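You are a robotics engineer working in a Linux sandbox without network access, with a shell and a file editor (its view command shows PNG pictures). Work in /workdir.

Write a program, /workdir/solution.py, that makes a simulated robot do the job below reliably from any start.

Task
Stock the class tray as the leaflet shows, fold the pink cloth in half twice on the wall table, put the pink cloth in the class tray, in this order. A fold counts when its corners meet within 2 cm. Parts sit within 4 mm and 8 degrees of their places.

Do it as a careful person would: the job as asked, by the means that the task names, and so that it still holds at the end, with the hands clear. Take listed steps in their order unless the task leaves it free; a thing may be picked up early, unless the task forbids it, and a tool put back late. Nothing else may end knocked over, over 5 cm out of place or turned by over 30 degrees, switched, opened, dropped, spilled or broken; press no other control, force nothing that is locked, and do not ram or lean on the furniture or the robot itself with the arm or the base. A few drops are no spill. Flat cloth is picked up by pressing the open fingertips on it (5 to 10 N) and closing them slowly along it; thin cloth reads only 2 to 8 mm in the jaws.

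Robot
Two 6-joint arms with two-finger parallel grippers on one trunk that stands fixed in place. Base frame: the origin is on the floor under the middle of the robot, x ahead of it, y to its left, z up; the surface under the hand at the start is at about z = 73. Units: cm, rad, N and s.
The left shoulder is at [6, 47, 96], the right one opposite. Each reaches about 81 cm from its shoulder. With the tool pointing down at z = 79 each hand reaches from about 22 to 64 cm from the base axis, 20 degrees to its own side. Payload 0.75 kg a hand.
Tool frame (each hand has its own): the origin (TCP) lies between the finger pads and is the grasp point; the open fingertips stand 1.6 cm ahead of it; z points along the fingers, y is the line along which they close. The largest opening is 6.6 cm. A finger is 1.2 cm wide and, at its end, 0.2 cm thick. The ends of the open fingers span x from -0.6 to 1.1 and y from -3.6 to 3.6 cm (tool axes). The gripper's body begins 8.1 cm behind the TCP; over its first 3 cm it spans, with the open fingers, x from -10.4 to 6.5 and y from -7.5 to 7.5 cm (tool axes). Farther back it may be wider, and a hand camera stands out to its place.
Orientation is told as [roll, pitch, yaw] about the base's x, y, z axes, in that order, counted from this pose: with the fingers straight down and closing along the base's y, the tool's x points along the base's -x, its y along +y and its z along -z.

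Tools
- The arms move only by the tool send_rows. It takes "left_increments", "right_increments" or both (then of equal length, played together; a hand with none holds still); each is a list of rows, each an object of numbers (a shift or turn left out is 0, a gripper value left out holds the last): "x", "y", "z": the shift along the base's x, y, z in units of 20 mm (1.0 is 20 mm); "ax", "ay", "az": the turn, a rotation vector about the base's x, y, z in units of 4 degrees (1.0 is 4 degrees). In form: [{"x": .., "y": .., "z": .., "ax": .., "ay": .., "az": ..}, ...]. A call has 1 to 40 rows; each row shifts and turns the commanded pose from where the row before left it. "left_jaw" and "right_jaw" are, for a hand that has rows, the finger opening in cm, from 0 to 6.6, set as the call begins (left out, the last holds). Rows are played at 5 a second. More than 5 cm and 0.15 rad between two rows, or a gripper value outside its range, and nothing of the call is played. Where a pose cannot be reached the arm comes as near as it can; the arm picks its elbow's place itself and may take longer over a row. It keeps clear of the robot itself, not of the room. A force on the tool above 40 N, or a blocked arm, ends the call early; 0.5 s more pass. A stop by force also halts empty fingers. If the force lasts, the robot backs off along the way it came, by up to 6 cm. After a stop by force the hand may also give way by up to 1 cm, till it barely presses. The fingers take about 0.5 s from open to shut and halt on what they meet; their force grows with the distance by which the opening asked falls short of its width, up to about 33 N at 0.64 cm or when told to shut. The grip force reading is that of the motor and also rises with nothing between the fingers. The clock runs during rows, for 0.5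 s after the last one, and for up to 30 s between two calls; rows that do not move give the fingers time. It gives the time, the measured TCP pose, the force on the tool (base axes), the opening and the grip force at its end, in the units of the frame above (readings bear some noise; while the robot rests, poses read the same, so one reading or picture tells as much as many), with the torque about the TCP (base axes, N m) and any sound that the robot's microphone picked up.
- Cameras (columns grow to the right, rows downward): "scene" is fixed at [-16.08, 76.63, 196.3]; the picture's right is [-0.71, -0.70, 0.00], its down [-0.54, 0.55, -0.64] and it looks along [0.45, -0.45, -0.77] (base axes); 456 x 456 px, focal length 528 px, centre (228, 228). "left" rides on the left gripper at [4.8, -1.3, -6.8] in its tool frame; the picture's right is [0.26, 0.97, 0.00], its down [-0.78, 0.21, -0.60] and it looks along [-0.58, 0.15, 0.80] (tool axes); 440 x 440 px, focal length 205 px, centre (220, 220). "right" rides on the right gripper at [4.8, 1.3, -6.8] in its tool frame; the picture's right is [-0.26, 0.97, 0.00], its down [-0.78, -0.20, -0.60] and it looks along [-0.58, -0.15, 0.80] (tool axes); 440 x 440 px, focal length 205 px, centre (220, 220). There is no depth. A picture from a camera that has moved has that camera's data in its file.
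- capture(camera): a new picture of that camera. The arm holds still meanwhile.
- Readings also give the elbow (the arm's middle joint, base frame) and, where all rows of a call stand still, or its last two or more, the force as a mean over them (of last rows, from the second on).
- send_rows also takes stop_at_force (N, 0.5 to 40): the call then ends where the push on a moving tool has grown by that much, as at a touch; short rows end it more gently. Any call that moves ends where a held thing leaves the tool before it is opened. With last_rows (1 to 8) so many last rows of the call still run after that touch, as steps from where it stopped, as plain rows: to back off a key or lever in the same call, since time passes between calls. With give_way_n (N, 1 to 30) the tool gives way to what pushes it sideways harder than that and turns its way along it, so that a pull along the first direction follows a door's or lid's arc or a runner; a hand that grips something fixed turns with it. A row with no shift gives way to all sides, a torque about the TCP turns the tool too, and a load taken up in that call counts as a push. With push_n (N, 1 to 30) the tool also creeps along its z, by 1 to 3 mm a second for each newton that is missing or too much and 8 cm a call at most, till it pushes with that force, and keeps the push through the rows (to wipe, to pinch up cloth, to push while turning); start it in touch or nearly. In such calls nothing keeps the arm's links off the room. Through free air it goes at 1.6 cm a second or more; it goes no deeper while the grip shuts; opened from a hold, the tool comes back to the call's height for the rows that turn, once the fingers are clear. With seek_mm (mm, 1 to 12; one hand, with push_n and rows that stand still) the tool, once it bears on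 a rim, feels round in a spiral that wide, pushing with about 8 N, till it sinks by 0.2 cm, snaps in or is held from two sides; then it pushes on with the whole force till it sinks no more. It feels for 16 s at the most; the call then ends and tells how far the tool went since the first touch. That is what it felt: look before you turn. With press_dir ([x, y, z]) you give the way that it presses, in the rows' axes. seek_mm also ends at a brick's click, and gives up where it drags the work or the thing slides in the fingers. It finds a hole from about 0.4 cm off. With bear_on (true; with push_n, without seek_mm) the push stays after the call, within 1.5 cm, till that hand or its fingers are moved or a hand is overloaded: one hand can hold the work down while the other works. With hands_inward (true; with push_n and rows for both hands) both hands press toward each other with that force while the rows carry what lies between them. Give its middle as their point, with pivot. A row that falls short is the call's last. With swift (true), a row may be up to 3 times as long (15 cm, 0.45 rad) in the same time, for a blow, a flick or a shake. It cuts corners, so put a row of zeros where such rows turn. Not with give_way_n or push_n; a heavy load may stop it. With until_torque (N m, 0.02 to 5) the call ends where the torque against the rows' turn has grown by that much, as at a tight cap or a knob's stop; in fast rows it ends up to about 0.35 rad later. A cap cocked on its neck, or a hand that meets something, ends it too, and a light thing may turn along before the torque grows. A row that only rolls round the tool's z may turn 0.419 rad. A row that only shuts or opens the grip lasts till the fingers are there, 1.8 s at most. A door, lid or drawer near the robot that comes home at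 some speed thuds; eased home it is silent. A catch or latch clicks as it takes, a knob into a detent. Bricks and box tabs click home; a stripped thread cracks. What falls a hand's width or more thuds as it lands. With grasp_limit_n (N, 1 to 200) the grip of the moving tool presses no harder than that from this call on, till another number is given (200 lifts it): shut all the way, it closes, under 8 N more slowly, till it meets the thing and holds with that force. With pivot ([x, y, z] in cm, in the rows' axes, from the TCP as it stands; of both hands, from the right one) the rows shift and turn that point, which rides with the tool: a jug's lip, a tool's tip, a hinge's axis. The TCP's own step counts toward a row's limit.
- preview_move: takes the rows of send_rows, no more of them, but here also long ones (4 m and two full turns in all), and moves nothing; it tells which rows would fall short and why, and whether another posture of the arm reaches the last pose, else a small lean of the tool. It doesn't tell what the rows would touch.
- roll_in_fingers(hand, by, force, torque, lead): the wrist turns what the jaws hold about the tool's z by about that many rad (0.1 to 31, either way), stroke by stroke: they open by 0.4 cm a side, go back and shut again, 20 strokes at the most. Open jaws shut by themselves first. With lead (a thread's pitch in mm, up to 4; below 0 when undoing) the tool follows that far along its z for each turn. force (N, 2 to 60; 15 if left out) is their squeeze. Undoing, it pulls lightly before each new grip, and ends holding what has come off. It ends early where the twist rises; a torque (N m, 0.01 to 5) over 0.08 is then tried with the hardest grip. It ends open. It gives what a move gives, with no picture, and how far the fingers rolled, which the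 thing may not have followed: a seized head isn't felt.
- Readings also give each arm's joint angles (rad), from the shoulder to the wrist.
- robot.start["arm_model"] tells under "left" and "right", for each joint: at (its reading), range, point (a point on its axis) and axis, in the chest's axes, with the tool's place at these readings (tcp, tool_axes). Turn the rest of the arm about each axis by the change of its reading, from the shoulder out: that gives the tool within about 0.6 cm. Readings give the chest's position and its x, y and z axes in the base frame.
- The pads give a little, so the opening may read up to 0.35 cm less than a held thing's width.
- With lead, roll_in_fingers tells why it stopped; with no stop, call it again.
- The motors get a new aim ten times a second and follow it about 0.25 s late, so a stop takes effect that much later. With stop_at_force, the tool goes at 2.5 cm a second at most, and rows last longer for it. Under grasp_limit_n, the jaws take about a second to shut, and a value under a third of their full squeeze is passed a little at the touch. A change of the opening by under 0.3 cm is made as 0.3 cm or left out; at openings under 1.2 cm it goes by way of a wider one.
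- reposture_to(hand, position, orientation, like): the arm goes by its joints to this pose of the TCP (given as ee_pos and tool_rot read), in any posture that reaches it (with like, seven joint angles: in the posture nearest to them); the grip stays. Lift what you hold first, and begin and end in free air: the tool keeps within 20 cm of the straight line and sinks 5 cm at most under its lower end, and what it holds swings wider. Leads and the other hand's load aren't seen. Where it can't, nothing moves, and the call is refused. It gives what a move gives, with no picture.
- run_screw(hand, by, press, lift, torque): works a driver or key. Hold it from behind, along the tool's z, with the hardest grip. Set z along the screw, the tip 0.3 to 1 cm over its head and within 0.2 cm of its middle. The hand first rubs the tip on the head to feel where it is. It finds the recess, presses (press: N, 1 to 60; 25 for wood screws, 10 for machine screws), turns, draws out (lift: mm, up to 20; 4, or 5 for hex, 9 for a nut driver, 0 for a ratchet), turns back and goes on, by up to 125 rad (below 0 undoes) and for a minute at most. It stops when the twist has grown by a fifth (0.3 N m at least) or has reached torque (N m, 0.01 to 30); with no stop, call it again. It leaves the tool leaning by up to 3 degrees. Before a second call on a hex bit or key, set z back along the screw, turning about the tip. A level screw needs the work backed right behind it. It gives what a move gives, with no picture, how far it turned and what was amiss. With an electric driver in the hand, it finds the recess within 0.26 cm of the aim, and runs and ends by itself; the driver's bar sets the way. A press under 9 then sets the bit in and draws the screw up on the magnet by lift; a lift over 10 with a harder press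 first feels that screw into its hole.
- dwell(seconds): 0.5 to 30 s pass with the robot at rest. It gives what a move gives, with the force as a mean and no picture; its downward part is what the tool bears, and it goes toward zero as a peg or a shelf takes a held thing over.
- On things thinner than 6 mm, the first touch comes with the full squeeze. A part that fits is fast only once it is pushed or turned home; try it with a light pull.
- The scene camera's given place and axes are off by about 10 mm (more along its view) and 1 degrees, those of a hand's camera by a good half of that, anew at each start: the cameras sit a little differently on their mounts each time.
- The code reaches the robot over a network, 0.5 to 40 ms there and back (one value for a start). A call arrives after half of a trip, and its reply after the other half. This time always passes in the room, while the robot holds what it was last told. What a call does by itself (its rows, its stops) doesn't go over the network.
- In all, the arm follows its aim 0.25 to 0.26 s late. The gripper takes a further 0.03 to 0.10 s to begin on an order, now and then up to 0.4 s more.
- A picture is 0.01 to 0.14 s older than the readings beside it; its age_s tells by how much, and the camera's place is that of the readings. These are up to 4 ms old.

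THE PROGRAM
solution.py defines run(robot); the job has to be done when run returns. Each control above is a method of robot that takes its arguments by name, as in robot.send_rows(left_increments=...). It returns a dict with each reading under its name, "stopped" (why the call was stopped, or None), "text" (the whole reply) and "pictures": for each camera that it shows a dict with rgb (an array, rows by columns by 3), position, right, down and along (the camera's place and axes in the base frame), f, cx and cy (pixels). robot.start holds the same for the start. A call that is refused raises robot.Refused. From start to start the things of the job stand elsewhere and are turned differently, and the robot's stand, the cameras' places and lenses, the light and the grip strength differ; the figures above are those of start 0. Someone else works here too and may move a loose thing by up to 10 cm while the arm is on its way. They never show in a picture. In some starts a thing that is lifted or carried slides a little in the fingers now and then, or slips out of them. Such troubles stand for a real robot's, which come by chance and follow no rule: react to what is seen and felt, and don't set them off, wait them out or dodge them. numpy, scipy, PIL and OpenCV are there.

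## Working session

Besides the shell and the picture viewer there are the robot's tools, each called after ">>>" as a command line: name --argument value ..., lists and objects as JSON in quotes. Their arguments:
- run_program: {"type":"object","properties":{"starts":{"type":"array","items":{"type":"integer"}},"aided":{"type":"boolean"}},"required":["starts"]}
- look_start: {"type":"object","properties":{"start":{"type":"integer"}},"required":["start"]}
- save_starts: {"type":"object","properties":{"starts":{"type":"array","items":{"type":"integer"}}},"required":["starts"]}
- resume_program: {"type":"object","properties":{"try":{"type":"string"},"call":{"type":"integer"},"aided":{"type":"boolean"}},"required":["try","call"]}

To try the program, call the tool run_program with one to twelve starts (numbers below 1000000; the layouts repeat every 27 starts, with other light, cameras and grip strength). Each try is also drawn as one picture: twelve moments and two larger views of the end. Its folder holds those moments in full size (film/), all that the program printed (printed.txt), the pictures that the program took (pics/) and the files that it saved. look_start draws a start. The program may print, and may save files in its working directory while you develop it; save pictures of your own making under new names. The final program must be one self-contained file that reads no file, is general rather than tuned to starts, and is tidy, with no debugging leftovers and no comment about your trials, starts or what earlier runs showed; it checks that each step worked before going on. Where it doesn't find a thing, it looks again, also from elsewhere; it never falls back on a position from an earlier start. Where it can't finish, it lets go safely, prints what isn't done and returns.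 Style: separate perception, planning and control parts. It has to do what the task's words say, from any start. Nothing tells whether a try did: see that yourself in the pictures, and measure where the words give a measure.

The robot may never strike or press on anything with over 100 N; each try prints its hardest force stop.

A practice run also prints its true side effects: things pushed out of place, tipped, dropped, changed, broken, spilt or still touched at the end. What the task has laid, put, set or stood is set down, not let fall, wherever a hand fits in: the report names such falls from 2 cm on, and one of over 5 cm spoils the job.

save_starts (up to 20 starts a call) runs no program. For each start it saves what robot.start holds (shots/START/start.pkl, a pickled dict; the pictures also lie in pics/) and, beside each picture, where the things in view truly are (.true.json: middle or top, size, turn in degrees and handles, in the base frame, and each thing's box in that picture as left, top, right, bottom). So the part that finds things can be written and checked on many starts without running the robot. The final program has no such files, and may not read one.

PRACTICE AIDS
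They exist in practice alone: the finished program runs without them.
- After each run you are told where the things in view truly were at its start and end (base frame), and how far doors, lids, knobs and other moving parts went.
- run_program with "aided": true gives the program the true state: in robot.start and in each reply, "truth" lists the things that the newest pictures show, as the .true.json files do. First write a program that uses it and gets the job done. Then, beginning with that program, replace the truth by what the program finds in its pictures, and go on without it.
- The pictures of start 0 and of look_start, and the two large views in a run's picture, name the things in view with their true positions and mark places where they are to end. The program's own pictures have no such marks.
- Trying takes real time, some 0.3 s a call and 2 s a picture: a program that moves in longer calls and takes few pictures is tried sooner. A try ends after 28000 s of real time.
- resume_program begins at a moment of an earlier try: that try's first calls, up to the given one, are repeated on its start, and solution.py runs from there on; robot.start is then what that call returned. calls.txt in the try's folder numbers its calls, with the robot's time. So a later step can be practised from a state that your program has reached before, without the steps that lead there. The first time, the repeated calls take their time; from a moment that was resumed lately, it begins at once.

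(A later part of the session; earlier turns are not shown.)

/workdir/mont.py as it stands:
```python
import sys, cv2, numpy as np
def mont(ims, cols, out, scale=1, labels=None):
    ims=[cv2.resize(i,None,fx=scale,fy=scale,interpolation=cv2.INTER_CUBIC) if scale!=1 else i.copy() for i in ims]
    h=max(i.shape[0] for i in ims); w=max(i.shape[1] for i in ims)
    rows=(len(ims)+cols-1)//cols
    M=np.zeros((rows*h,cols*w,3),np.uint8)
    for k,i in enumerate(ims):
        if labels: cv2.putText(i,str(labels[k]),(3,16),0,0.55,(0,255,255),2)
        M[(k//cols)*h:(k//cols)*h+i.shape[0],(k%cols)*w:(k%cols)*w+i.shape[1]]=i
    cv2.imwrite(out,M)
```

```bash
cd /workdir; cat exp/h.py exp/p18.py src/c_cloth.py
```

```text
def held(a,p,head,lean,tilt=0,spare=1.3):
    """tilt: about the heading axis; yields toward the shoulder where needed"""
    def mk(l,t): return tippose(p,rot(heading(head)*t)@tool_axes(head,l))
    x=np.array([lean,tilt],float);k=a.kinematics
    for i in range(200):
        r=k.wrist_range(mk(*x))
        if r<60.55-spare: break
        g=np.array([k.wrist_range(mk(*(x+e*.01)))-r for e in np.eye(2)])*[.25,1]
        x-=unit(g)*.01
    P=mk(*x)
    if not k.reaches(P,spare-.1): say('no pose',a.side,p,np.degrees(x),k.inverse(P))
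    a.lt=np.degrees(x)
    return P
def leanfor(a,g,head,least=0):
    for lean in range(least,60,2):
        if a.kinematics.reaches(tippose(g,tool_axes(head,radians(lean))),2): break
    return radians(lean)
def halve(robot,arms,gs,heads,leans,length,mid,way,turn=0,f=6,lim=6,tilt=30,tag='',stretch=0):
    poses=[tippose(g,tool_axes(h,l)) for g,h,l in zip(gs,heads,leans)]
    say(tag,'leans',np.degrees(leans),np.array(gs)[:,:2].ravel())
    for a,P in zip(arms,poses): a.jump(P.shifted([0,-a.kinematics.sign*20,12]))
    for a in arms:a.jaws(6.6,1)
    glide(arms,[P.shifted(UP*4) for P in poses],2.5)
    grab(arms,poses,f,lim)
    for a in arms:a.guess_aim(0)
    glide(arms,[a.pose.shifted(UP*3) for a in arms],1);glide(arms,[P.shifted(UP*5) for P in poses],1)
    for a in arms:a.look()
    scene(robot,'tent'+tag);say([a.width for a in arms],[a.pose(TIP) for a in arms])
    c0=(gs[0]+gs[1])/2;half=(gs[0]-gs[1])/2*[1,1,0];half+=unit(half)*stretch/2
    sweep=6+(length-2.9)/.8;top=mid-way*sweep+UP*(length+2);c1=c0+UP*(length+3)
    def pose(i,c,s,t):
        h=heads[i]+turn*s;sg=np.sign(np.cross(heading(h),-UP)@-way)
        return held(arms[i],c+(1-2*i)*rot_z(turn*s)@half,h,leans[i]*(1-s*(turn!=0)),t*sg)
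    def run_(keys): 
        paths=[[pose(i,*k) for k in keys] for i in (0,1)]
        ok=move_together(arms,paths)
        for a,p in zip(arms,paths):
            if norm(a.pose.p-p[-1].p)>1.5: say('short',a.side,a.pose.p-p[-1].p,a.reply['text'][-300:].replace('\n',' ')[:100]);raise Trouble()
        say('  lt',[a.lt for a in arms],[a.pose.p-p[-1].p for a,p in zip(arms,paths)])
    run_([(c0+UP*z,0,0) for z in np.linspace(6,length+3,8)])
    n=max(8,int(abs(turn)/.045),int(norm(top-c1)/1.2))
    run_([(c1+(top-c1)*s,s,0) for s in (1-np.cos(np.linspace(0,pi,n)))/2]);both(arms,4)
    for a in arms:a.look()
    scene(robot,'hang'+tag)
    run_([(mid-way*sweep*(1-s)+UP*np.interp(s*sweep,[0,6,sweep],[length+.8,length-1.6,1.3]),1,s*radians(tilt)) for s in np.linspace(0,1,25)])
    scene(robot,'down'+tag);both(arms,3,2.5)
    glide(arms,[a.pose.shifted(way*3.5+UP*.3) for a in arms],1);glide(arms,[a.pose.shifted(UP*8) for a in arms],2);scene(robot,'laid'+tag)
def inline(robot,L,R,wf=10.6,wo=1.5,f=12,lim=12,stretch=.5):
    c=own(robot);ey=unit((c[0]+c[3]-c[1]-c[2])*[1,1,0]);ex=np.cross(ey,UP);psi=bearing(ex);m=c.mean(0)
    inner=max(0,(c[:2].mean(0)-m)@ex,(c[2:].mean(0)-m)@ex)
    gs=[m-ex*(inner+wo),m-ex*wf];gs=[np.r_[g[:2],73.2] for g in gs]
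    arms=(L,R) if m[1]>0 else (R,L)
    lf=leanfor(arms[0],gs[0],psi);ln=leanfor(arms[1],gs[1],psi,int(degrees(lf))+30)
    for a in arms: a.move(a.pose.shifted([0,-a.kinematics.sign*10,6]))
    mid=(gs[0]+gs[1])/2-ey*9
    halve(robot,arms,gs,[psi,psi],[lf,ln],13.6,mid,-ey,0,f,lim,15,'2',stretch)
    glide(arms,[a.pose.shifted([0,-a.kinematics.sign*20,6]) for a in arms],3)
    park(L);R.move(lookpose(R,mid[0]-5,mid[1]-2,88,0,15,-30),jaw=6.6);raw(robot,'right');scene(robot,'done')
SRC='039'
def go(robot):
    no=int(os.getcwd().split('start')[-1]);robot.no=no%27
    tt=tr_(robot,'class tray','centre');robot.rim=rim=tt['centre'][1]+11.5+8*abs(sin(radians(tt['yaw']+90)));edge=tr_(robot,'wall table','top')['top'][0]-22.85
    if robot.start['t']>5: L,R=resumed(robot)
    else:
        L,R,c=calibrate(robot);NL,NR,FR,FL=c;yaw=bearing(FL+FR-NL-NR);ex=heading(yaw);ey=np.cross(UP,ex)
        y=max(rim+8.5,-15)+16.8
        gs=[(NL+FL)/2-ey*2.2,(NR+FR)/2+ey*2.2];hs=[yaw-pi/2,yaw+pi/2]
        halve(robot,(L,R),gs,hs,[leanfor(a,g,h) for a,g,h in zip((L,R),gs,hs)],10.85,np.array([max(edge,31.5)+4,y,73.1]),-heading(0),-yaw,tilt=35,stretch=-.5)
        say('resume',robot.n)
    tunnel(robot,L,R)
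def tunnel(robot,L,R,inside=3.0,mid=6.6,gap=3.6,tilt=45):
    c=own(robot);ey=unit((c[0]+c[3]-c[1]-c[2])*[1,1,0]);ex=np.cross(ey,UP);psi=bearing(ex)
    end=c[1:3].mean(0);end=end+ey*((c[1:3]-end)@ey).max()
    g=end-ex*mid;g[2]=73.0
    def Q(d,z,t,local=TIP,side=0):
        T=rot(ex*radians(t))@tool_axes(psi);return Pose(g+ey*d+ex*side+UP*z-T@local,T)
    low=lambda w:[.29,-w/2,1.6]
    R.jump(Q(-10,12,tilt));R.jaws(4,1)
    p=g+ey*(inside+.4)+UP*.3;lean=leanfor(L,p,psi-pi/2,25);P=tippose(p,tool_axes(psi-pi/2,lean));L.jump(P.shifted(UP*8));say('lean',degrees(lean))
    L.move(P.shifted(UP*3),jaw=6.6);L.move(P.shifted(UP*.3),step=1);press([L],12)
    both([L],8,gap,push_n=12,press_dir=[0,0,-1],grasp_limit_n=12);L.guess_aim(0);side=(L.pose(TIP)-g)@ex;say('arch',L.width,L.pose(TIP)-g)
    R.move(Q(-3,4,tilt,low(4),side));R.move(Q(-2.5,.4,tilt,low(4),side),step=1);raw(robot,'right');raw(robot,'left');say('low',R.pose(low(4))-g,tcloth(robot),robot.n)
    R.move(Q(1.6,.4,tilt,low(4),side),step=.7);say('in',R.pose(low(4))-g)
    for w,z in ((2.5,.9),(1.2,1.2),(0,1.3)):R.move(Q(1.8,z,tilt,low(w),side),jaw=w,step=1)
    R.jaws(0,4);say('shut',R.width,robot.n)
    L.move(L.pose.shifted(UP*4+ey*3),step=1.5);L.move(lookpose(L,g[0]-4,g[1]+26,88,0,25,0),jaw=6.6)
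    want=(max(robot.rim+22,0)-g[1])/ey[1];back=min(want-26.5,0)
    R.move(Q(0,5,45,side=side),Q(back,9,40,side=side),Q(back,13,30,side=side),step=1.2);raw(robot,'right');raw(robot,'left');c=own(robot);say('apex',R.width,R.pose(TIP),tcloth(robot),robot.n)
    left=(c[0]+c[3])/2;av=(left-g)@ey;side=(left-g)@ex-mid
    for t in range(-20,70,3):
        if R.kinematics.reaches(Q(av-1,2,t,side=side),1.2): break
    say('left end',av,side,'tilt',t)
    R.move(Q(av-16,13,(t+30)/2,side=side),Q(av-11.5,11,t,side=side),Q(av-6.5,6,t,side=side),step=1.2);raw(robot,'left')
    stop=av-3-max(t,0)/25
    R.move(Q(stop,2.2,t,side=side),step=1);raw(robot,'left');say('down',R.pose(TIP),tcloth(robot),robot.n)
    for w in (1.5,3):R.move(Q(stop,2.2,t,low(w),side),jaw=w,step=1)
    R.move(R.pose.shifted(ey*3-UP*.3),step=1);R.move(R.pose.shifted(UP*8-ey*1));R.move(lookpose(R,g[0]-3,g[1]+av-12,86,0,10,-40),jaw=6.6);raw(robot,'right');scene(robot,'done')
# ======================================================================================
# Perception: the cloth, and the arms' joint offsets from its edges
# ======================================================================================

CLOTH_Z = TABLE_Z + 0.12


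def cloth_mask(view, least=1500):
    red, blue = chroma(view.rgb)
    pink = (red > 0.28) & (red < 1.15) & (blue > 0.02) & (blue < red * 0.85) & (view.rgb[..., 0] > 55)
    mask = cv2.morphologyEx(pink.astype(np.uint8), cv2.MORPH_OPEN, np.ones((3, 3)))
    _, labels, stats, _ = cv2.connectedComponentsWithStats(mask)
    return (mask & (stats[:, cv2.CC_STAT_AREA] >= least)[labels]).astype(np.uint8)


def cloth_outline(view):
    """Pixels on the cloth's outline, with the outward normals."""
    pixels, normals = [np.zeros((0, 2))], [np.zeros((0, 2))]
    for contour in cv2.findContours(cloth_mask(view), cv2.RETR_EXTERNAL, cv2.CHAIN_APPROX_NONE)[0]:
        line = contour[:, 0].astype(float)
        along = unit(np.roll(line, -5, 0) - np.roll(line, 5, 0))
        pixels.append(line[::4])
        normals.append((along[:, ::-1] * [-1, 1])[::4])
    pixels, normals = np.vstack(pixels), np.vstack(normals)
    seen = view.sees(pixels) & view.sees(pixels + 4 * normals)
    pixels, normals = pixels[seen], normals[seen]
    if not len(pixels):
        return pixels, normals
    profiles = view.profiles(pixels, normals, 3)
    offsets, strength = peaks(rises(profiles[..., 1] - profiles[..., 0]))
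    clean = (strength > 5) & (profiles[:, -1].mean(1) > 0.4 * profiles[:, 0].mean(1))
    return (pixels + normals * offsets[:, None])[clean], normals[clean]


def table_gains(views):
    """Colour gains that make the table top round the cloth neutral."""
    colours = []
    for view in views:
        pixels, normals = cloth_outline(view)
        colours.append(view.sample(pixels + 5 * normals))
    colours = np.vstack(colours)
    return 1 / np.median(colours / colours.mean(1, keepdims=True), 0)


def find_offsets(camera, views):
    """The joint offsets that make the open cloth's four edges agree in all views, and its corners."""
    outlines = [cloth_outline(view) for view in views]
    points = [view.on_level(pixels, CLOTH_Z) for view, (pixels, _) in zip(views, outlines)]
    tangents = [unit(view.on_level(pixels + normals[:, ::-1] * [-1, 1], CLOTH_Z) - p)
                for view, (pixels, normals), p in zip(views, outlines, points)]
    facing = np.concatenate([np.arctan2(t[:, 0], -t[:, 1]) for t in tangents])
    if len(facing) < 200:
        raise Trouble("the cloth is not in sight")
    yaw = np.angle(np.exp(4j * facing).sum()) / 4
    sides = np.round((facing - yaw) / (pi / 2)).astype(int) % 4
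    usable = np.cos(4 * (facing - yaw)) > 0.3
    if min(np.bincount(sides[usable], minlength=4)) < 10:
        raise Trouble("an edge of the cloth is not in sight")
    points = np.vstack(points)
    middle = np.median(points, 0)
    ranges = np.concatenate([norm(v.on_level(o[0], CLOTH_Z) - v.camera.p, axis=1) for v, o in zip(views, outlines)])
    angles = yaw + np.arange(4) * pi / 2
    spans = [np.median((points[usable & (sides == k)] - middle) @ heading(angles[k])) for k in range(4)]

    def misses(x):
        for view in views:
            camera.place(view, x[:6])
        flat = np.vstack([view.on_level(pixels, CLOTH_Z) for view, (pixels, _) in zip(views, outlines)]) - middle
        across = flat[:, 0] * np.cos(x[6:10])[sides] + flat[:, 1] * np.sin(x[6:10])[sides] - x[10:][sides]
        return (across * views[0].f / ranges)[usable]

    x = np.r_[np.zeros(6), angles, spans]
    stiffness = np.r_[200, 60, 60, 60, 60, 20, np.full(4, 1.0), np.full(4, 0.01)]
    start = x.copy()
    for scale in (12, 6, 3, 1.5, 0.8, 0.8):
        now = misses(x)
        slopes = np.stack([(misses(x + 1e-4 * e) - now) / 1e-4 for e in np.eye(14)], 1)
        x += robust_step(slopes, -now, np.ones(len(now)), scale, stiffness, start - x)
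    spread = np.median(abs(misses(x)))
    lines = np.c_[np.cos(x[6:10]), np.sin(x[6:10])]
    corners = [np.r_[np.linalg.solve(lines[[k - 1, k]], x[10:][[k - 1, k]]), 0] + middle for k in range(4)]
    return x[:6], np.array(corners), spread


def waist_offsets(shoulders, corners):
    """The turn of each arm about its waist that makes both see the cloth in the same place."""
    swing = [np.cross(UP, c - shoulder)[:, :2].ravel() for shoulder, c in zip(shoulders, corners)]
    apart = (corners[1] - corners[0])[:, :2].ravel()
    return np.linalg.lstsq(np.c_[swing[0], -swing[1]], apart, rcond=None)[0]


def edge_points(views):
    """Points on the cloth's outline on the table, with their outward directions."""
    points, facing = [], []
    for view in views:
        pixels, normals = cloth_outline(view)
        flat = view.on_level(pixels, CLOTH_Z)
        along = unit(view.on_level(pixels + normals[:, ::-1] * [-1, 1], CLOTH_Z) - flat)
        points.append(flat)
        facing.append(np.cross(UP, along))
    return np.vstack(points), np.vstack(facing)


def find_cloth(views, yaw):
    """The corners of the cloth as it lies, anticlockwise from the near right one of a cloth turned by `yaw`."""
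    points, facing = edge_points(views)
    if len(points) < 30:
        return None
    angles = np.arctan2(facing[:, 1], facing[:, 0])
    yaw += np.angle(np.exp(4j * (angles - yaw)).sum()) / 4
    middle = np.median(points, 0)
    lines = []
    for k in (2, 3, 0, 1):
        normal = heading(yaw + k * pi / 2)
        along = np.cross(UP, normal)
        side = points[facing @ normal > 0.87] - middle
        if len(side) < 6:
            return None
        level = np.median(side @ normal)
        shift, slope = robust_step(np.c_[np.ones(len(side)), side @ along], side @ normal - level,
                                   np.ones(len(side)), 0.15, [0.01, 3.0], np.zeros(2))
        lines.append(np.r_[(normal - slope * along)[:2], level + shift])
    lines = np.array(lines)
    return np.array([middle + np.r_[np.linalg.solve(lines[[k, (k + 1) % 4], :2], lines[[k, (k + 1) % 4], 2]), 0]
                     for k in range(4)])
```

```bash
cd /workdir; cat mp.py ml.py; for s in 0 1 7 13; do echo == $s; cat runs/041_start$s/out.txt | tail -12 | cut -c1-260; ls runs/041_start$s/pics | tail -14 | tr '\n' ' '; done
```

```text
import sys,glob,cv2,os
from mont import mont
d=sys.argv[1];lo=int(sys.argv[2]);hi=int(sys.argv[3]);cols=int(sys.argv[4]) if len(sys.argv)>4 else 4;sc=float(sys.argv[5]) if len(sys.argv)>5 else 1
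flt=sys.argv[6] if len(sys.argv)>6 else ''
fs=[f for f in sorted(glob.glob(f'runs/{d}/pics/*{flt}*.png'),key=lambda f:int(os.path.basename(f).split('_')[0])) if lo<=int(os.path.basename(f).split('_')[0])<=hi]
mont([cv2.imread(f) for f in fs],cols,'v/m.png',sc,[os.path.basename(f)[:-4] for f in fs]);print(len(fs))
import sys,glob,cv2,os
from mont import mont
# ml.py run last-n cols scale
fs=[]
for d in sorted(glob.glob(f'runs/{sys.argv[1]}*')):
    fs+=[f for f in sorted(glob.glob(f'{d}/pics/*.png'),key=lambda f:int(os.path.basename(f).split('_')[0])) if len(sys.argv)<6 or sys.argv[5] not in f][-int(sys.argv[2]):]
mont([cv2.imread(f) for f in fs],int(sys.argv[3]),'v/m.png',float(sys.argv[4]),[f.split('/')[1][9:]+':'+os.path.basename(f)[:-4] for f in fs])
== 0
down 59 48.0 24.2 74.7 | 47.7 -9.2 73.1 | 47.7 -9.1 73.2 | 48.2 23.8 74.3 top 76.1 open 0.46 spread 33.4
laid 63 48.0 24.2 74.8 | 47.7 -9.2 73.1 | 47.8 -9.1 73.1 | 48.2 23.8 74.5 top 76.2 open 0.47 spread 33.4
resume 63
lean 25.0
arch 3.63 [0.69 2.93 0.44]
low [ 0.83 -2.45  0.38] 48.3 23.9 74.0 | 46.9 -9.8 73.1 | 47.0 -9.7 73.1 | 48.5 23.4 73.8 top 75.7 open 0.44 spread 33.7 77
in [1.08 0.93 0.16]
shut 0.15 82
apex 0.15 [ 41.8  -22.09  86.43] 44.3 8.0 73.1 | 48.8 -16.8 73.5 | 45.7 -26.5 84.3 | 47.9 3.4 73.1 top 88.1 open 0.41 spread 36.3 88
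left end 14.781227452388698 -1.8066866348876625 tilt 10
down [39.49  2.26 75.12] 44.6 8.2 73.1 | 49.8 -9.8 74.5 | 46.3 3.2 77.3 | 48.1 3.6 73.1 top 77.4 open 0.29 spread 18.8 92
done 99 44.6 8.2 73.1 | 54.2 -3.8 73.4 | 46.3 5.5 73.1 | 48.1 3.6 73.1 top 75.5 open 0.33 spread 15.4
103_right.json 103_right.png 104_left.json 104_left.png 105_scene.json 105_scene.png 107_left.json 107_left.png 110_left.json 110_left.png 116_right.json 116_right.png 117_scene.json 117_scene.png == 1
down 59 48.1 22.6 73.1 | 46.9 -11.3 73.1 | 48.1 -11.3 73.1 | 48.2 22.2 73.1 top 75.9 open 0.47 spread 33.9
laid 63 48.0 22.6 73.1 | 47.0 -11.2 73.1 | 48.3 -11.2 73.1 | 48.2 22.2 73.1 top 76.0 open 0.48 spread 33.8
resume 63
lean 25.0
arch 3.53 [0.19 2.62 0.79]
low [ 0.11 -2.46  0.4 ] 48.3 21.5 73.1 | 45.9 -11.8 73.1 | 46.8 -12.0 73.1 | 48.4 21.1 73.1 top 75.6 open 0.45 spread 33.5 77
in [0.27 1.12 0.3 ]
shut 0.22 82
apex 0.22 [ 41.13 -23.53  86.  ] 45.5 4.7 73.1 | 41.6 -18.6 74.3 | 41.9 -27.4 84.2 | 48.2 0.5 73.1 top 87.8 open 0.38 spread 34.2 88
left end 13.779344621521913 -0.9847331174199372 tilt 1
down [40.3  -0.24 75.36] 45.6 5.0 73.1 | 41.2 -14.3 74.8 | 41.4 -4.4 74.0 | 48.3 0.7 73.1 top 77.4 open 0.27 spread 19.9 92
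done 99 45.6 5.0 73.1 | 41.2 -14.4 74.9 | 41.7 -3.3 77.1 | 48.3 0.7 73.1 top 77.3 open 0.27 spread 20.0
103_right.json 103_right.png 104_left.json 104_left.png 105_scene.json 105_scene.png 107_left.json 107_left.png 110_left.json 110_left.png 116_right.json 116_right.png 117_scene.json 117_scene.png == 7
down 59 45.9 27.6 73.1 | 46.2 -6.4 73.1 | 46.2 -6.1 73.2 | 46.0 27.1 73.1 top 75.8 open 0.45 spread 34.0
laid 63 46.0 27.6 73.1 | 46.2 -6.4 73.1 | 46.3 -6.1 73.2 | 46.1 27.1 73.1 top 75.6 open 0.47 spread 34.0
resume 63
lean 25.0
arch 3.53 [0.41 2.36 0.64]
low [ 0.54 -2.48  0.36] 46.5 26.5 73.1 | 45.0 -7.4 73.1 | 45.1 -7.3 73.2 | 46.6 26.0 73.1 top 75.3 open 0.44 spread 33.9 77
in [0.43 1.34 0.23]
shut 0.36 82
apex 0.32 [ 40.05 -19.45  85.85] 45.1 5.6 73.1 | 42.3 -23.0 84.8 | 45.7 -22.1 85.9 | 45.3 5.1 73.1 top 87.6 open 0.36 spread 31.0 88
left end 11.456344666893571 -0.9809350034312141 tilt 7
down [38.54  2.04 75.17] 45.3 5.7 73.1 | 40.2 -1.6 75.9 | 44.1 5.4 75.8 | 45.4 5.1 73.1 top 77.7 open 0.23 spread 9.3 92
done 99 45.3 5.7 73.1 | 42.5 6.2 74.0 | 43.5 7.2 73.3 | 45.4 5.1 73.1 top 76.1 open 0.25 spread 3.2
103_right.json 103_right.png 104_left.json 104_left.png 105_scene.json 105_scene.png 107_left.json 107_left.png 110_left.json 110_left.png 116_right.json 116_right.png 117_scene.json 117_scene.png == 13
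down 59 46.2 19.2 73.1 | 45.9 -14.7 73.1 | 45.9 -14.7 73.1 | 46.3 18.7 73.1 top 75.6 open 0.46 spread 33.9
laid 63 46.3 19.2 73.1 | 45.9 -14.7 73.1 | 46.1 -14.7 73.1 | 46.5 18.7 73.1 top 75.0 open 0.47 spread 33.9
resume 63
lean 31.0
arch 3.64 [0.51 2.22 1.04]
low [ 0.59 -2.49  0.54] 46.6 17.7 73.1 | 44.8 -16.2 73.1 | 45.0 -16.1 73.1 | 46.9 17.1 73.1 top 75.5 open 0.45 spread 33.9 77
in [0.83 1.54 0.45]
shut 0.16 82
apex 0.16 [ 39.7  -26.51  86.04] 42.5 3.3 73.1 | 46.6 -23.2 73.0 | 44.9 -30.3 85.9 | 46.7 -1.7 73.1 top 88.4 open 0.43 spread 36.0 88
left end 15.481075672075255 -1.5841377111729606 tilt -5
down [37.88 -2.16 75.12] 42.5 3.4 73.1 | 42.0 -17.9 74.8 | 43.3 1.0 76.2 | 46.7 -1.7 73.1 top 77.9 open 0.29 spread 21.4 92
done 99 42.5 3.3 73.1 | 42.0 -16.7 75.2 | 43.7 2.1 73.1 | 46.7 -1.7 73.1 top 76.1 open 0.29 spread 20.1
103_right.json 103_right.png 104_left.json 104_left.png 105_scene.json 105_scene.png 107_left.json 107_left.png 110_left.json 110_left.png 117_right.json 117_right.png 118_scene.json 118_scene.png 
```

```bash
cd /workdir; python - <<'E'
import cv2,glob,os
from mont import mont
fs=[]
for s in (0,1,7,13):
    ps=sorted(glob.glob(f'runs/041_start{s}/pics/*.png'),key=lambda f:int(os.path.basename(f).split('_')[0]))
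    print([os.path.basename(p) for p in ps[-10:]])
    fs+=ps[-9:-7]
mont([cv2.imread(f) for f in fs],4,'v/m.png',1,[f.split('/')[1][9:]+':'+os.path.basename(f)[:-4] for f in fs])
E
```

```text
['076_scene.png', '091_right.png', '092_left.png', '103_right.png', '104_left.png', '105_scene.png', '107_left.png', '110_left.png', '116_right.png', '117_scene.png']
['076_scene.png', '091_right.png', '092_left.png', '103_right.png', '104_left.png', '105_scene.png', '107_left.png', '110_left.png', '116_right.png', '117_scene.png']
['076_scene.png', '091_right.png', '092_left.png', '103_right.png', '104_left.png', '105_scene.png', '107_left.png', '110_left.png', '116_right.png', '117_scene.png']
['076_scene.png', '091_right.png', '092_left.png', '103_right.png', '104_left.png', '105_scene.png', '107_left.png', '110_left.png', '117_right.png', '118_scene.png']
```

View /workdir/v/m.png

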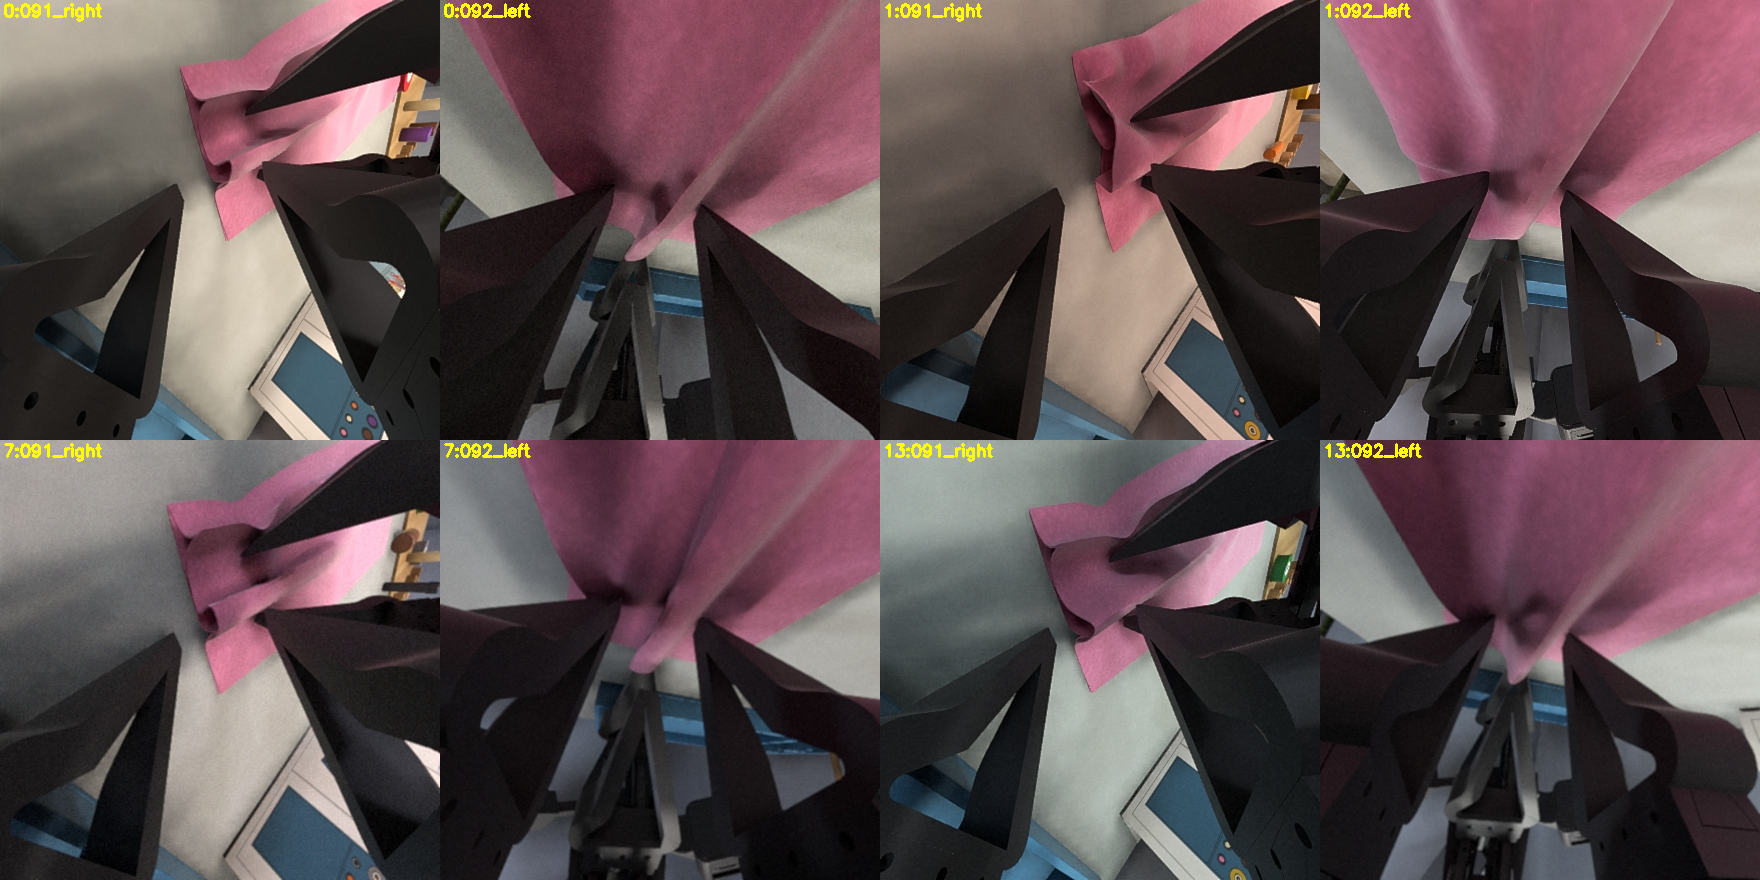

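```bash
cd /workdir; ls -t exp | head -40 | tr '\n' ' '; echo; ls runs | tr '\n' ' '; echo; for d in runs/014* runs/015* runs/016* runs/017* runs/018*; do echo == $d; tail -n 9 $d/out.txt 2>/dev/null | cut -c1-200; done | head -120
```

```text
cl2.py p18.py p17.py h.py p15.py p16.py p14.py p8.py p13.py f1.py p12.py p11.py p10.py p9.py p7.py fold7.py p6.py p5.py fold6.py fold5.py p4.py fold4.py p3.py cl.py fold3.py p2.py common.py fold2.py fold1.py collect.py 
003_start0 004_start0 004_start1 004_start3 004_start6 005_start0 005_start1 006_start0 006_start1 006_start2 006_start4 007_start0 007_start1 007_start2 007_start4 008_start0 008_start1 008_start2 008_start4 009_start0 009_start1 009_start2 009_start4 010_start2 011_start2 012_start0 012_start1 012_start2 012_start4 012_start5 012_start7 013_start0 014_start0 014_start2 014_start4 015_start0 016_start4 017_start1 017_start23 017_start25 017_start3 017_start4 017_start7 018_start0 018_start1 018_start4 019_start1 020_start1 021_start0 021_start1 021_start4 022_start0 022_start1 022_start4 022_start7 023_start0 024_start7 025_start0 026_start4 027_start0 028_start4 029_start0 029_start1 029_start4 029_start7 030_start4 031_start0 031_start1 031_start4 031_start7 032_start0 032_start1 032_start4 032_start7 033_start0 034_start7 035_start0 036_start12 036_start13 036_start21 036_start6 037_start0 038_start0 039_start0 039_start1 039_start12 039_start7 040_start12 041_start0 041_start1 041_start13 041_start7 
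== runs/014_start0
0
offs [-0.43  0.06 -0.22  1.56  0.63  3.87] [-0.2   0.1  -0.36  0.62  0.84  0.74] corners [ 35.28  19.18  34.89 -13.81  62.58 -13.89  63.16  18.56] 35.4 19.5 73.1 | 35.0 -13.7 73.1 | 62.6 -13.5 73.1 | 
pressed [(array([-0.02,  0.14, -0.05]), 10.0, -0.0), (array([-0.07,  0.06, -0.09]), 10.3, -0.1)]
 level [(0.11, 9.9), (-0.12, 10.5)]
 level [(0.11, 10.3), (0.12, 7.7)]
shut [(array([ 0.1 ,  0.12, -0.04]), 0.22, 13.1), (array([ 0.1 ,  0.06, -0.08]), 0.22, 17.7)]
lift [(0.22, 13.0), (0.22, 18.3)] 39.8 20.3 73.1 | 38.5 -13.7 73.1 | 58.6 -14.1 73.1 | 59.5 19.1 73.1 top 78.0 open 0.75 spread 39.2
laid 54 43.6 12.2 73.1 | 42.6 -20.6 74.9 | 43.2 -20.3 74.6 | 44.1 11.6 73.1 top 77.2 open 0.47 spread 32.9
n 58
== runs/014_start2
2
offs [ 0.55 -0.04 -0.14 -2.1   1.42  0.12] [ 1.16  0.51 -0.52 -0.87 -1.94  1.86] corners [35.42 25.97 33.9  -7.16 61.44 -8.07 63.2  24.23] 35.8 25.7 73.1 | 33.9 -7.5 73.1 | 61.6 -8.4 73.1 | 63.6 23.6 
pressed [(array([-0.01, -0.12,  0.14]), 13.3, 0.2), (array([ 0.28,  0.23, -0.1 ]), 7.0, -0.7)]
 level [(0.07, 7.5), (0.42, 7.7)]
 level [(0.07, 10.0), (0.03, 11.7)]
shut [(array([ 0.15, -0.16,  0.12]), 0.19, 33.2), (array([ 0.37,  0.72, -0.15]), 0.53, 5.0)]
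lift [(0.19, 33.0), (0.17, 33.6)] 39.7 26.1 73.1 | 38.2 -7.8 73.1 | 61.4 -7.6 73.1 | 58.8 25.5 73.1 top 77.7 open 0.81 spread 40.1
laid 54 38.3 31.0 75.6 | 36.9 -2.1 73.5 | 36.0 -1.4 73.1 | 39.0 30.2 74.7 top 75.6 open 0.48 spread 33.2
n 58
== runs/014_start4
4
offs [-1.11 -0.17  0.04  2.5   1.27 -2.04] [ 0.22  0.33 -0.56 -0.49  1.06  1.47] corners [34.24 24.66 33.87 -8.54 61.53 -8.56 62.15 23.91] 34.5 24.7 73.1 | 34.1 -8.5 73.1 | 61.8 -8.3 73.1 | 62.3 23.9 
pressed [(array([0.06, 0.07, 0.07]), 11.3, 0.4), (array([-0.06, -0.02, -0.04]), 9.7, 0.1)]
 level [(0.08, 7.6), (0.09, 8.7)]
 level [(0.08, 8.4), (-0.03, 8.7)]
shut [(array([0.32, 0.09, 0.02]), 0.23, 18.3), (array([ 0.01,  0.32, -0.05]), 0.2, 11.9)]
lift [(0.23, 18.0), (0.2, 11.7)] 39.0 25.3 73.1 | 38.0 -8.6 73.1 | 57.9 -8.8 73.1 | 58.8 24.3 73.1 top 78.4 open 0.75 spread 39.0
laid 54 42.9 11.2 73.1 | 44.1 -21.4 74.5 | 44.8 -21.0 74.2 | 43.4 10.5 73.1 top 76.9 open 0.47 spread 32.7
n 58
== runs/015_start0
up [ 1.64 10.97  2.24] 43.6 12.2 73.1 | 42.9 -20.6 76.0 | 43.7 -20.4 75.4 | 44.1 11.6 73.1 top 77.8 open 0.46 spread 32.9
shut 0.22 32.6 43.6 12.2 73.1 | 42.9 -20.7 75.9 | 43.8 -19.7 74.1 | 44.1 11.6 73.1 top 77.5 open 0.46 spread 33.0
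apex 0.19 43.3 7.7 73.1 | 44.4 -19.4 87.6 | 45.7 -19.3 86.5 | 43.9 7.1 73.1 top 89.7 open 0.38 spread 30.8 20
left end 36.54022305399654 0.37951867124136474
tilt 57
43.3 7.7 73.1 | 43.8 -1.7 79.2 | 45.8 -0.7 77.3 | 43.9 7.1 73.1 top 81.8 open 0.24 spread 11.2
down 43.3 7.8 73.1 | 43.2 2.7 75.6 | 45.0 2.5 73.5 | 43.9 7.1 73.1 top 77.2 open 0.24 spread 5.7 26
open 43.3 7.7 73.2 | 43.8 10.1 73.1 | 44.1 9.5 73.7 | 43.9 7.1 73.1 top 76.4 open 0.27 spread 3.0
done 34 43.3 7.7 73.2 | 43.8 10.1 73.1 | 44.1 9.5 73.7 | 43.9 7.1 73.1 top 76.4 open 0.27 spread 3.0
== runs/016_start4
tilt 57
down 42.9 3.9 73.1 | 49.4 -4.4 74.9 | 47.8 -17.2 73.2 | 44.7 5.1 73.2 top 76.3 open 0.3 spread 22.5 23
done 28 42.6 6.1 73.1 | 48.8 -2.4 78.9 | 46.9 -12.3 74.8 | 44.4 7.4 73.2 top 84.0 open 0.28 spread 19.9
spine 13.760501990608061
low [ 3.52 13.06  2.1 ] [-11.8  -6.9  19.7]
in [ 4.06 15.96  2.04] [-11.4  -9.6  20. ] 42.6 6.1 73.1 | 49.4 -0.6 74.5 | 46.8 -12.2 74.8 | 44.4 7.4 73.2 top 76.7 open 0.28 spread 19.8
shut 0.0 25.0 42.6 6.1 73.1 | 49.4 -0.6 74.5 | 46.8 -12.2 74.8 | 44.4 7.4 73.2 top 76.7 open 0.28 spread 19.8
over 42.6 6.1 73.1 | 49.4 -0.6 74.5 | 46.8 -12.2 74.8 | 44.4 7.4 73.2 top 76.7 open 0.28 spread 19.8
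end 50 42.6 6.1 73.1 | 49.4 -0.6 74.5 | 46.8 -12.2 74.8 | 44.4 7.4 73.2 top 76.7 open 0.28 spread 19.8
== runs/017_start1
down 40.8 6.1 73.1 | 45.4 -8.2 73.2 | 42.4 1.9 73.3 | 41.3 6.0 73.1 top 76.5 open 0.26 spread 15.0 82
done 88 40.4 8.1 73.1 | 44.8 -6.1 73.2 | 42.0 3.9 73.3 | 40.9 8.0 73.1 top 76.1 open 0.27 spread 14.9
spine 18.92210990491271
low [-10.11  17.37   0.26] [-11.7  -6.5   5.4]
in [-10.3   20.65   0.27] [-13.4  -9.7   5.7] 40.4 8.1 73.1 | 44.8 -6.1 73.2 | 42.0 3.9 73.3 | 40.9 8.0 73.1 top 76.1 open 0.27 spread 14.9
shut 0.14 33.1
over 41.2 -22.4 73.7 | 47.8 -34.5 74.3 | 42.9 -28.5 73.7 | 41.7 -22.4 73.6 top 78.5 open 0.27 spread 13.8
end 108 41.2 -22.3 73.7 | 47.7 -34.2 73.7 | 43.0 -26.9 73.8 | 41.7 -22.4 73.6 top 77.0 open 0.28 spread 13.6
tray [ 58.3 -30.8  73. ] 0.03490658503988664
== runs/017_start23
edge v [11.67 11.63] u -8.155513292582249 -15.780759648418979 55
low [-7.6   9.62  1.1 ] [-7.2 -4.8  5.4]
in [-7.97 10.52  1.  ] [-10.3  -6.8   3.9] 40.7 21.6 73.2 | 42.5 -8.8 77.1 | 40.4 -8.8 76.2 | 40.9 21.5 73.1 top 77.3 open 0.45 spread 30.7
shut [0.0, 0.0, 0.0, 0.0] 18.9 73
apex 0.0 40.7 21.6 73.2 | 42.6 -8.7 77.0 | 40.6 -8.8 76.2 | 40.9 21.5 73.1 top 77.3 open 0.45 spread 30.6 79
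left end 41.983524264442 -9.335094829805467 tilt 58
down 40.7 21.6 73.2 | 42.6 -8.7 77.0 | 40.6 -8.8 76.2 | 40.9 21.5 73.1 top 77.3 open 0.45 spread 30.6 82
done 88 40.7 21.6 73.2 | 42.6 -8.7 77.0 | 40.6 -8.8 76.2 | 40.9 21.5 73.1 top 77.3 open 0.45 spread 30.6
spine 10.942812645397593
== runs/017_start25
in [ 1.15 10.13  0.63] [ 5.4 -3.3 -0.3] 57.6 1.2 73.1 | 49.6 -26.7 73.3 | 50.5 -26.8 73.1 | 57.7 -0.7 73.1 top 78.0 open 0.31 spread 29.0
shut [0.2, 0.2, 0.2, 0.2] 33.3 73
apex 0.2 58.0 -2.4 73.1 | 50.8 -30.7 78.4 | 52.5 -31.5 81.6 | 58.1 -4.6 73.1 top 86.4 open 0.29 spread 30.8 79
left end 36.24434742618103 4.084197741159093 tilt 58
STOP 80 stopped in row 20 (right hand): the force on the tool passed its limit at 40 N (the readings are from after the stop); the commanded pose is now the measured one
STOP 81 stopped in row 5 (right hand): the force on the tool passed its limit at 40 N (the readings are from after the stop); the commanded pose is now the measured one
down 56.6 -0.3 73.1 | 63.0 -21.6 74.9 | 64.7 -14.5 79.1 | 57.1 -2.4 73.1 top 82.2 open 0.26 spread 22.3 82
done 88 56.6 -0.3 73.1 | 63.5 -20.7 74.3 | 63.6 -12.0 76.2 | 57.1 -2.4 73.1 top 76.9 open 0.26 spread 21.6
spine 15.345635425477772
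== runs/017_start3
edge v [11.6 11.6] u -10.099999999999998 -16.25 55
low [-10.24   9.62   0.69] [-11.1  -4.5  10.7]
in [-10.15  10.36   0.69] [-8.1 -7.5 10. ] 35.6 11.4 73.1 | 33.8 -19.0 76.3 | 37.1 -19.1 77.1 | 35.8 9.9 73.1 top 77.2 open 0.47 spread 30.8
shut [0.0, 0.0, 0.0, 0.0] 15.8 73
apex 0.0 35.6 11.4 73.1 | 34.0 -16.1 74.2 | 37.2 -16.4 74.2 | 35.8 9.9 73.1 top 74.6 open 0.46 spread 27.9 79
left end 42.15 -9.899999999999995 tilt 40
down 35.6 11.4 73.1 | 34.0 -16.1 74.2 | 37.2 -16.4 74.2 | 35.8 9.9 73.1 top 74.6 open 0.46 spread 27.9 82
done 88 35.6 11.4 73.1 | 34.0 -16.1 74.2 | 37.2 -16.4 74.2 | 35.8 9.9 73.1 top 74.6 open 0.46 spread 27.9
spine 12.799999999999999
== runs/017_start4
 level [(0.06, 9.6), (-0.05, 8.5)]
shut [(array([ 0.67, -0.29,  0.05]), 0.47, 4.0), (array([0.41, 0.5 , 0.01]), 0.16, 33.0)]
lift [(0.2, 32.7), (0.16, 33.2)] 39.3 25.4 73.1 | 38.3 -8.6 73.1 | 58.2 -9.1 73.1 | 59.2 24.2 73.1 top 78.4 open 0.76 spread 39.3
laid 54 38.3 11.8 73.1 | 39.7 -21.4 75.6 | 40.3 -21.2 75.1 | 38.8 11.2 73.1 top 76.1 open 0.46 spread 33.3
edge v [8.67 8.86] u -8.649354742144599 -16.25 55
low [-8.76  6.43  0.69] [-8.7 -3.3 10.3]
in [-8.69  9.82  0.71] [-7.1 -6.6 10.6] 38.3 11.8 73.1 | 39.5 -20.5 74.0 | 40.2 -19.9 73.6 | 38.8 11.2 73.1 top 76.4 open 0.45 spread 32.3
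shut [0.16, 0.16, 0.16, 0.16] 32.4 73
apex 0.16 37.6 9.2 73.1 | 45.4 -21.5 80.7 | 38.1 -20.3 73.7 | 38.8 10.2 73.1 top 85.9 open 0.43 spread 33.3 79
== runs/017_start7
edge v [11.71 11.52] u -9.95523914386375 -16.25 55
low [-9.76  9.61  0.63] [-8.7 -6.   8.7]
in [-9.54 10.09  0.63] [-6.9 -6.9  8.8] 35.2 15.2 73.1 | 38.1 -14.4 76.0 | 38.8 -14.6 75.7 | 38.9 15.6 73.1 top 77.5 open 0.5 spread 30.3
shut [0.0, 0.0, 0.0, 0.0] 19.2 73
apex 0.0 35.2 15.2 73.1 | 38.3 -14.0 76.1 | 39.0 -14.2 75.7 | 38.9 15.6 73.1 top 76.3 open 0.49 spread 29.9 79
left end 41.789043473753466 -11.882088591488667 tilt 58
down 35.2 15.3 73.1 | 38.3 -14.0 76.1 | 39.0 -14.2 75.7 | 38.9 15.6 73.1 top 76.3 open 0.49 spread 29.9 82
done 88 35.1 15.1 73.1 | 38.3 -14.0 76.1 | 39.0 -14.2 75.7 | 38.7 15.4 73.1 top 76.3 open 0.49 spread 29.7
spine 11.078954387727004
== runs/018_start0
 level [(0.43, 8.7), (0.43, 4.6)]
shut [(array([0.1 , 0.04, 0.01]), 0.87), (array([ 0.49,  0.36, -0.11]), 0.78)] 41.3 20.5 73.1 | 39.8 -13.4 73.1 | 56.8 -14.1 73.1 | 60.0 18.7 73.1 top 76.0 open 0.68 spread 37.9
depth 4.899790766313135 57
laid 67 47.4 19.4 73.1 | 49.1 -14.2 73.1 | 52.4 -15.9 73.1 | 53.9 17.1 73.1 top 75.2 open 0.43 spread 35.7
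pulled 14.05 40.0 6.7 73.1 | 50.9 -19.6 74.3 | 48.2 -21.9 73.6 | 50.6 5.3 73.1 top 79.2 open 0.43 spread 29.8
apex 40.0 6.7 73.1 | 51.2 -10.5 77.2 | 49.2 -12.8 79.3 | 50.6 5.3 73.1 top 85.4 open 0.32 spread 22.4 [ 0.48 -0.03  0.88]
150 40.0 6.7 73.1 | 50.5 -0.9 73.2 | 45.7 4.6 73.2 | 50.6 5.3 73.1 top 79.4 open 0.27 spread 13.0
down 39.3 8.0 73.1 | 51.7 4.3 73.2 | 45.5 7.9 73.8 | 49.9 10.0 73.1 top 76.4 open 0.28 spread 12.9 [44.14  3.53 73.26]
done 82 32.8 6.4 73.1 | 45.4 5.6 74.3 | 38.7 7.5 73.5 | 42.3 11.2 73.1 top 79.8 open 0.29 spread 12.7
```

```bash
cd /workdir; cat exp/fold5.py; echo ------; cat exp/fold4.py | head -60
```

```text
def tilted(head,tilt): return rot(heading(head)*tilt)@tool_axes(head)
def at(p,R,local): return Pose(p-R@np.array(local),R)
def run(robot):
    robot=Rec(robot)
    try: go(robot)
    finally: save()
def go(robot):
    robot.no=no=startno(robot);say(no)
    L,R,c=calibrate(robot);arms=(L,R)
    NL,NR,FR,FL=c;yaw=bearing(FL+FR-NL-NR);ex=heading(yaw);ey=np.cross(UP,ex);w,f=6.6,5
    poses=[]
    for a,s in((L,1),(R,-1)):
        g=((NL+FL)/2 if s>0 else (NR+FR)/2)-s*ey*2.5
        P=holdpose(a,g,yaw-s*pi/2,ex,0)
        a.move(P.shifted(UP*10));poses.append(P)
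    pinch(arms,poses,w,f)
    tt=tr_(robot,'class tray','centre');ty=wrap(2*radians(tt['yaw']+90))/2;ex=heading(ty);ey=np.cross(UP,ex);tc=np.array(tt['centre'])*[1,1,0]+UP*73
    cu=-5.75 if abs(tt['yaw']+90)<45 else 5.75
    over={0:1.6,1:1.2,3:1.6,4:1.6,7:1.2,23:1.6,25:1.4}.get(no,1.4)
    un=max(cu-10.5,(min(NL[0],NR[0])+3-tc[0]))
    span=norm((L.pose(TIP)-R.pose(TIP))[:2])-.2
    mid=tc+ex*(un+10.6)+ey*(11-over+16.3)+UP*.1;ends=[mid+ey*span/2,mid-ey*span/2+UP*2]
    lay(arms,13.85-w/2+.5,ends,ex,[ty-pi/2,ty+pi/2],0)
    c=own(robot);e=(c[1]+c[2])/2;u=(e-tc)@ex+6.3;say('edge v',(c[1:3]-tc)@ey,'u',u,un,robot.n);ve=(e-tc)@ey
    L.move(lookpose(L,tc[0]+u-14,tc[1]+40,92,0,10,40),jaw=6.6)
    T=tilted(ty,radians(45));low=[0.29,-3.3,1.6]
    P=lambda v,z:at(tc+ex*u+ey*v+UP*z,T,low)
    R.move(P(ve-2,9),jaw=6.6);R.move(P(ve-2,2.5));R.move(P(ve-2,.7),step=1);raw(robot,'right');say('low',R.pose(low)-tc,R.force)
    R.move(P(10.4,.65),step=.6);raw(robot,'right');say('in',R.pose(low)-tc,R.force,tcloth(robot))
    R.move(P(10.4,2.9),step=.8);raw(robot,'right');R.move(P(ve+2.2,3),step=.6)
    tip=R.pose(low)
    for w in (4.5,2.5,1.2,0):
        R.move(at(tip,T,[0.29,-w/2,1.6]),jaw=w,step=1)
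    ws=[R.jaws(0,1) for k in range(4)];say('shut',ws,R.reply['right_gripper_force'],robot.n)
    Q=lambda v,z,t:at(tc+ex*u+ey*v+UP*z,tilted(ty,radians(t)),TIP)
    R.move(Q(12.5,6,45),step=1.2);raw(robot,'right');R.move(Q(11,9,45),Q(11.5,13,40),step=1.2);raw(robot,'right');raw(robot,'left');c=own(robot);say('apex',R.width,tcloth(robot),robot.n)
    if abs(c[1,2]-c[2,2])>5: return
    a=(c[0]+c[3])/2;av=(a-tc)@ey;u=(a-tc)@ex+6.3
    for t in range(40,60,3):
        if R.kinematics.reaches(Q(av-1,2,t),1.0): break
    say('left end',av,u,'tilt',t)
    R.move(Q(av-16,13,t),Q(av-12,11,t),Q(av-7,6,t),step=1.2)
    R.move(Q(av-4.5,2,t),step=1);raw(robot,'left');say('down',tcloth(robot),robot.n)
    tip=R.pose(TIP);T=R.pose.R
    for w in (1.5,3):R.move(at(tip,T,[0.29,-w/2,1.6]),jaw=w,step=1)
    R.move(R.pose.shifted(ey*3.5-UP*.3),step=1);R.move(R.pose.shifted(UP*8-ey*1));raw(robot,'left');c=own(robot);say('done',robot.n,tcloth(robot))
    m=c.mean(0);sv=(m-tc)@ey-15.9;u=(m-tc)@ex+6.3;T=tilted(ty,radians(35));say('spine',sv)
    if sv<16.3: return
    R.move(P(sv-1.2,7),jaw=6.6);R.move(P(sv-1.2,.15),step=1);raw(robot,'right');say('low',R.pose(low)-tc,R.force)
    R.move(P(sv+2.2,.1),step=.6);raw(robot,'right');say('in',R.pose(low)-tc,R.force,tcloth(robot))
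    tip=R.pose(low)+UP*.5
    for w in (4.5,2.5,1.2,0):
        R.move(at(tip,T,[0.29,-w/2,1.6]),jaw=w,step=1)
    R.jaws(0,3);say('shut',R.width,R.reply['right_gripper_force'])
    R.move(Q(sv+1,5.5,45),step=1.2);u=cu;R.move(Q(4,6,45),Q(-6.5,5.5,45),step=1.5);raw(robot,'right');say('over',tcloth(robot))
    R.move(Q(-6,2,40),step=1);tip=R.pose(TIP);T=R.pose.R
    for w in (1.5,3):R.move(at(tip,T,[0.29,-w/2,1.6]),jaw=w,step=1)
    R.move(R.pose.shifted(-ey*3.5+UP*2.5),step=1);R.move(lookpose(R,tc[0]+cu-10,tc[1],92,0,15,-20),jaw=6.6);raw(robot,'right');scene(robot,'end');say('tray',tc,ty)
------
def run(robot):
    robot=Rec(robot)
    try: go(robot)
    finally: save()
def go(robot):
    robot.no=no=startno(robot);say(no)
    L,R,c=calibrate(robot);arms=(L,R)
    NL,NR,FR,FL=c;yaw=bearing(FL+FR-NL-NR);ex=heading(yaw);ey=np.cross(UP,ex);w,f=6.6,5
    poses=[]
    for a,s in((L,1),(R,-1)):
        g=((NL+FL)/2 if s>0 else (NR+FR)/2)-s*ey*2.5
        P=holdpose(a,g,yaw-s*pi/2,ex,0)
        a.move(P.shifted(UP*10));poses.append(P)
    pinch(arms,poses,w,f)
    tt=tr_(robot,'class tray','top');ty=radians(tt['yaw']+90);ex=heading(ty);ey=np.cross(UP,ex);comp=np.array(tt['top'])*[1,1,0]+UP*73.1
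    rim=no in(0,4)
    span=norm((L.pose(TIP)-R.pose(TIP))[:2])-.2
    if rim: mid=comp+ex*5+ey*(11-2.5+16.3);ends=[mid+ey*span/2,mid-ey*span/2+UP*2]
    else:
        ex=heading(0);ey=np.cross(UP,ex);xe={2:33.15,7:28.2}[no];mid=np.array([xe+15,comp[1]+11.5+12+16.65,73.1]);ends=[mid+ey*span/2,mid-ey*span/2]
    lay(arms,13.85-w/2+.5,ends,ex,[ty*rim-pi/2,ty*rim+pi/2],0)
    for a in arms:
        a.move(lookpose(a,mid[0]-5,mid[1]-a.kinematics.sign*16,90,0,15,-35*a.kinematics.sign),jaw=6.6);robot.tag='strip';a.look()
    say('n',robot.n)
```

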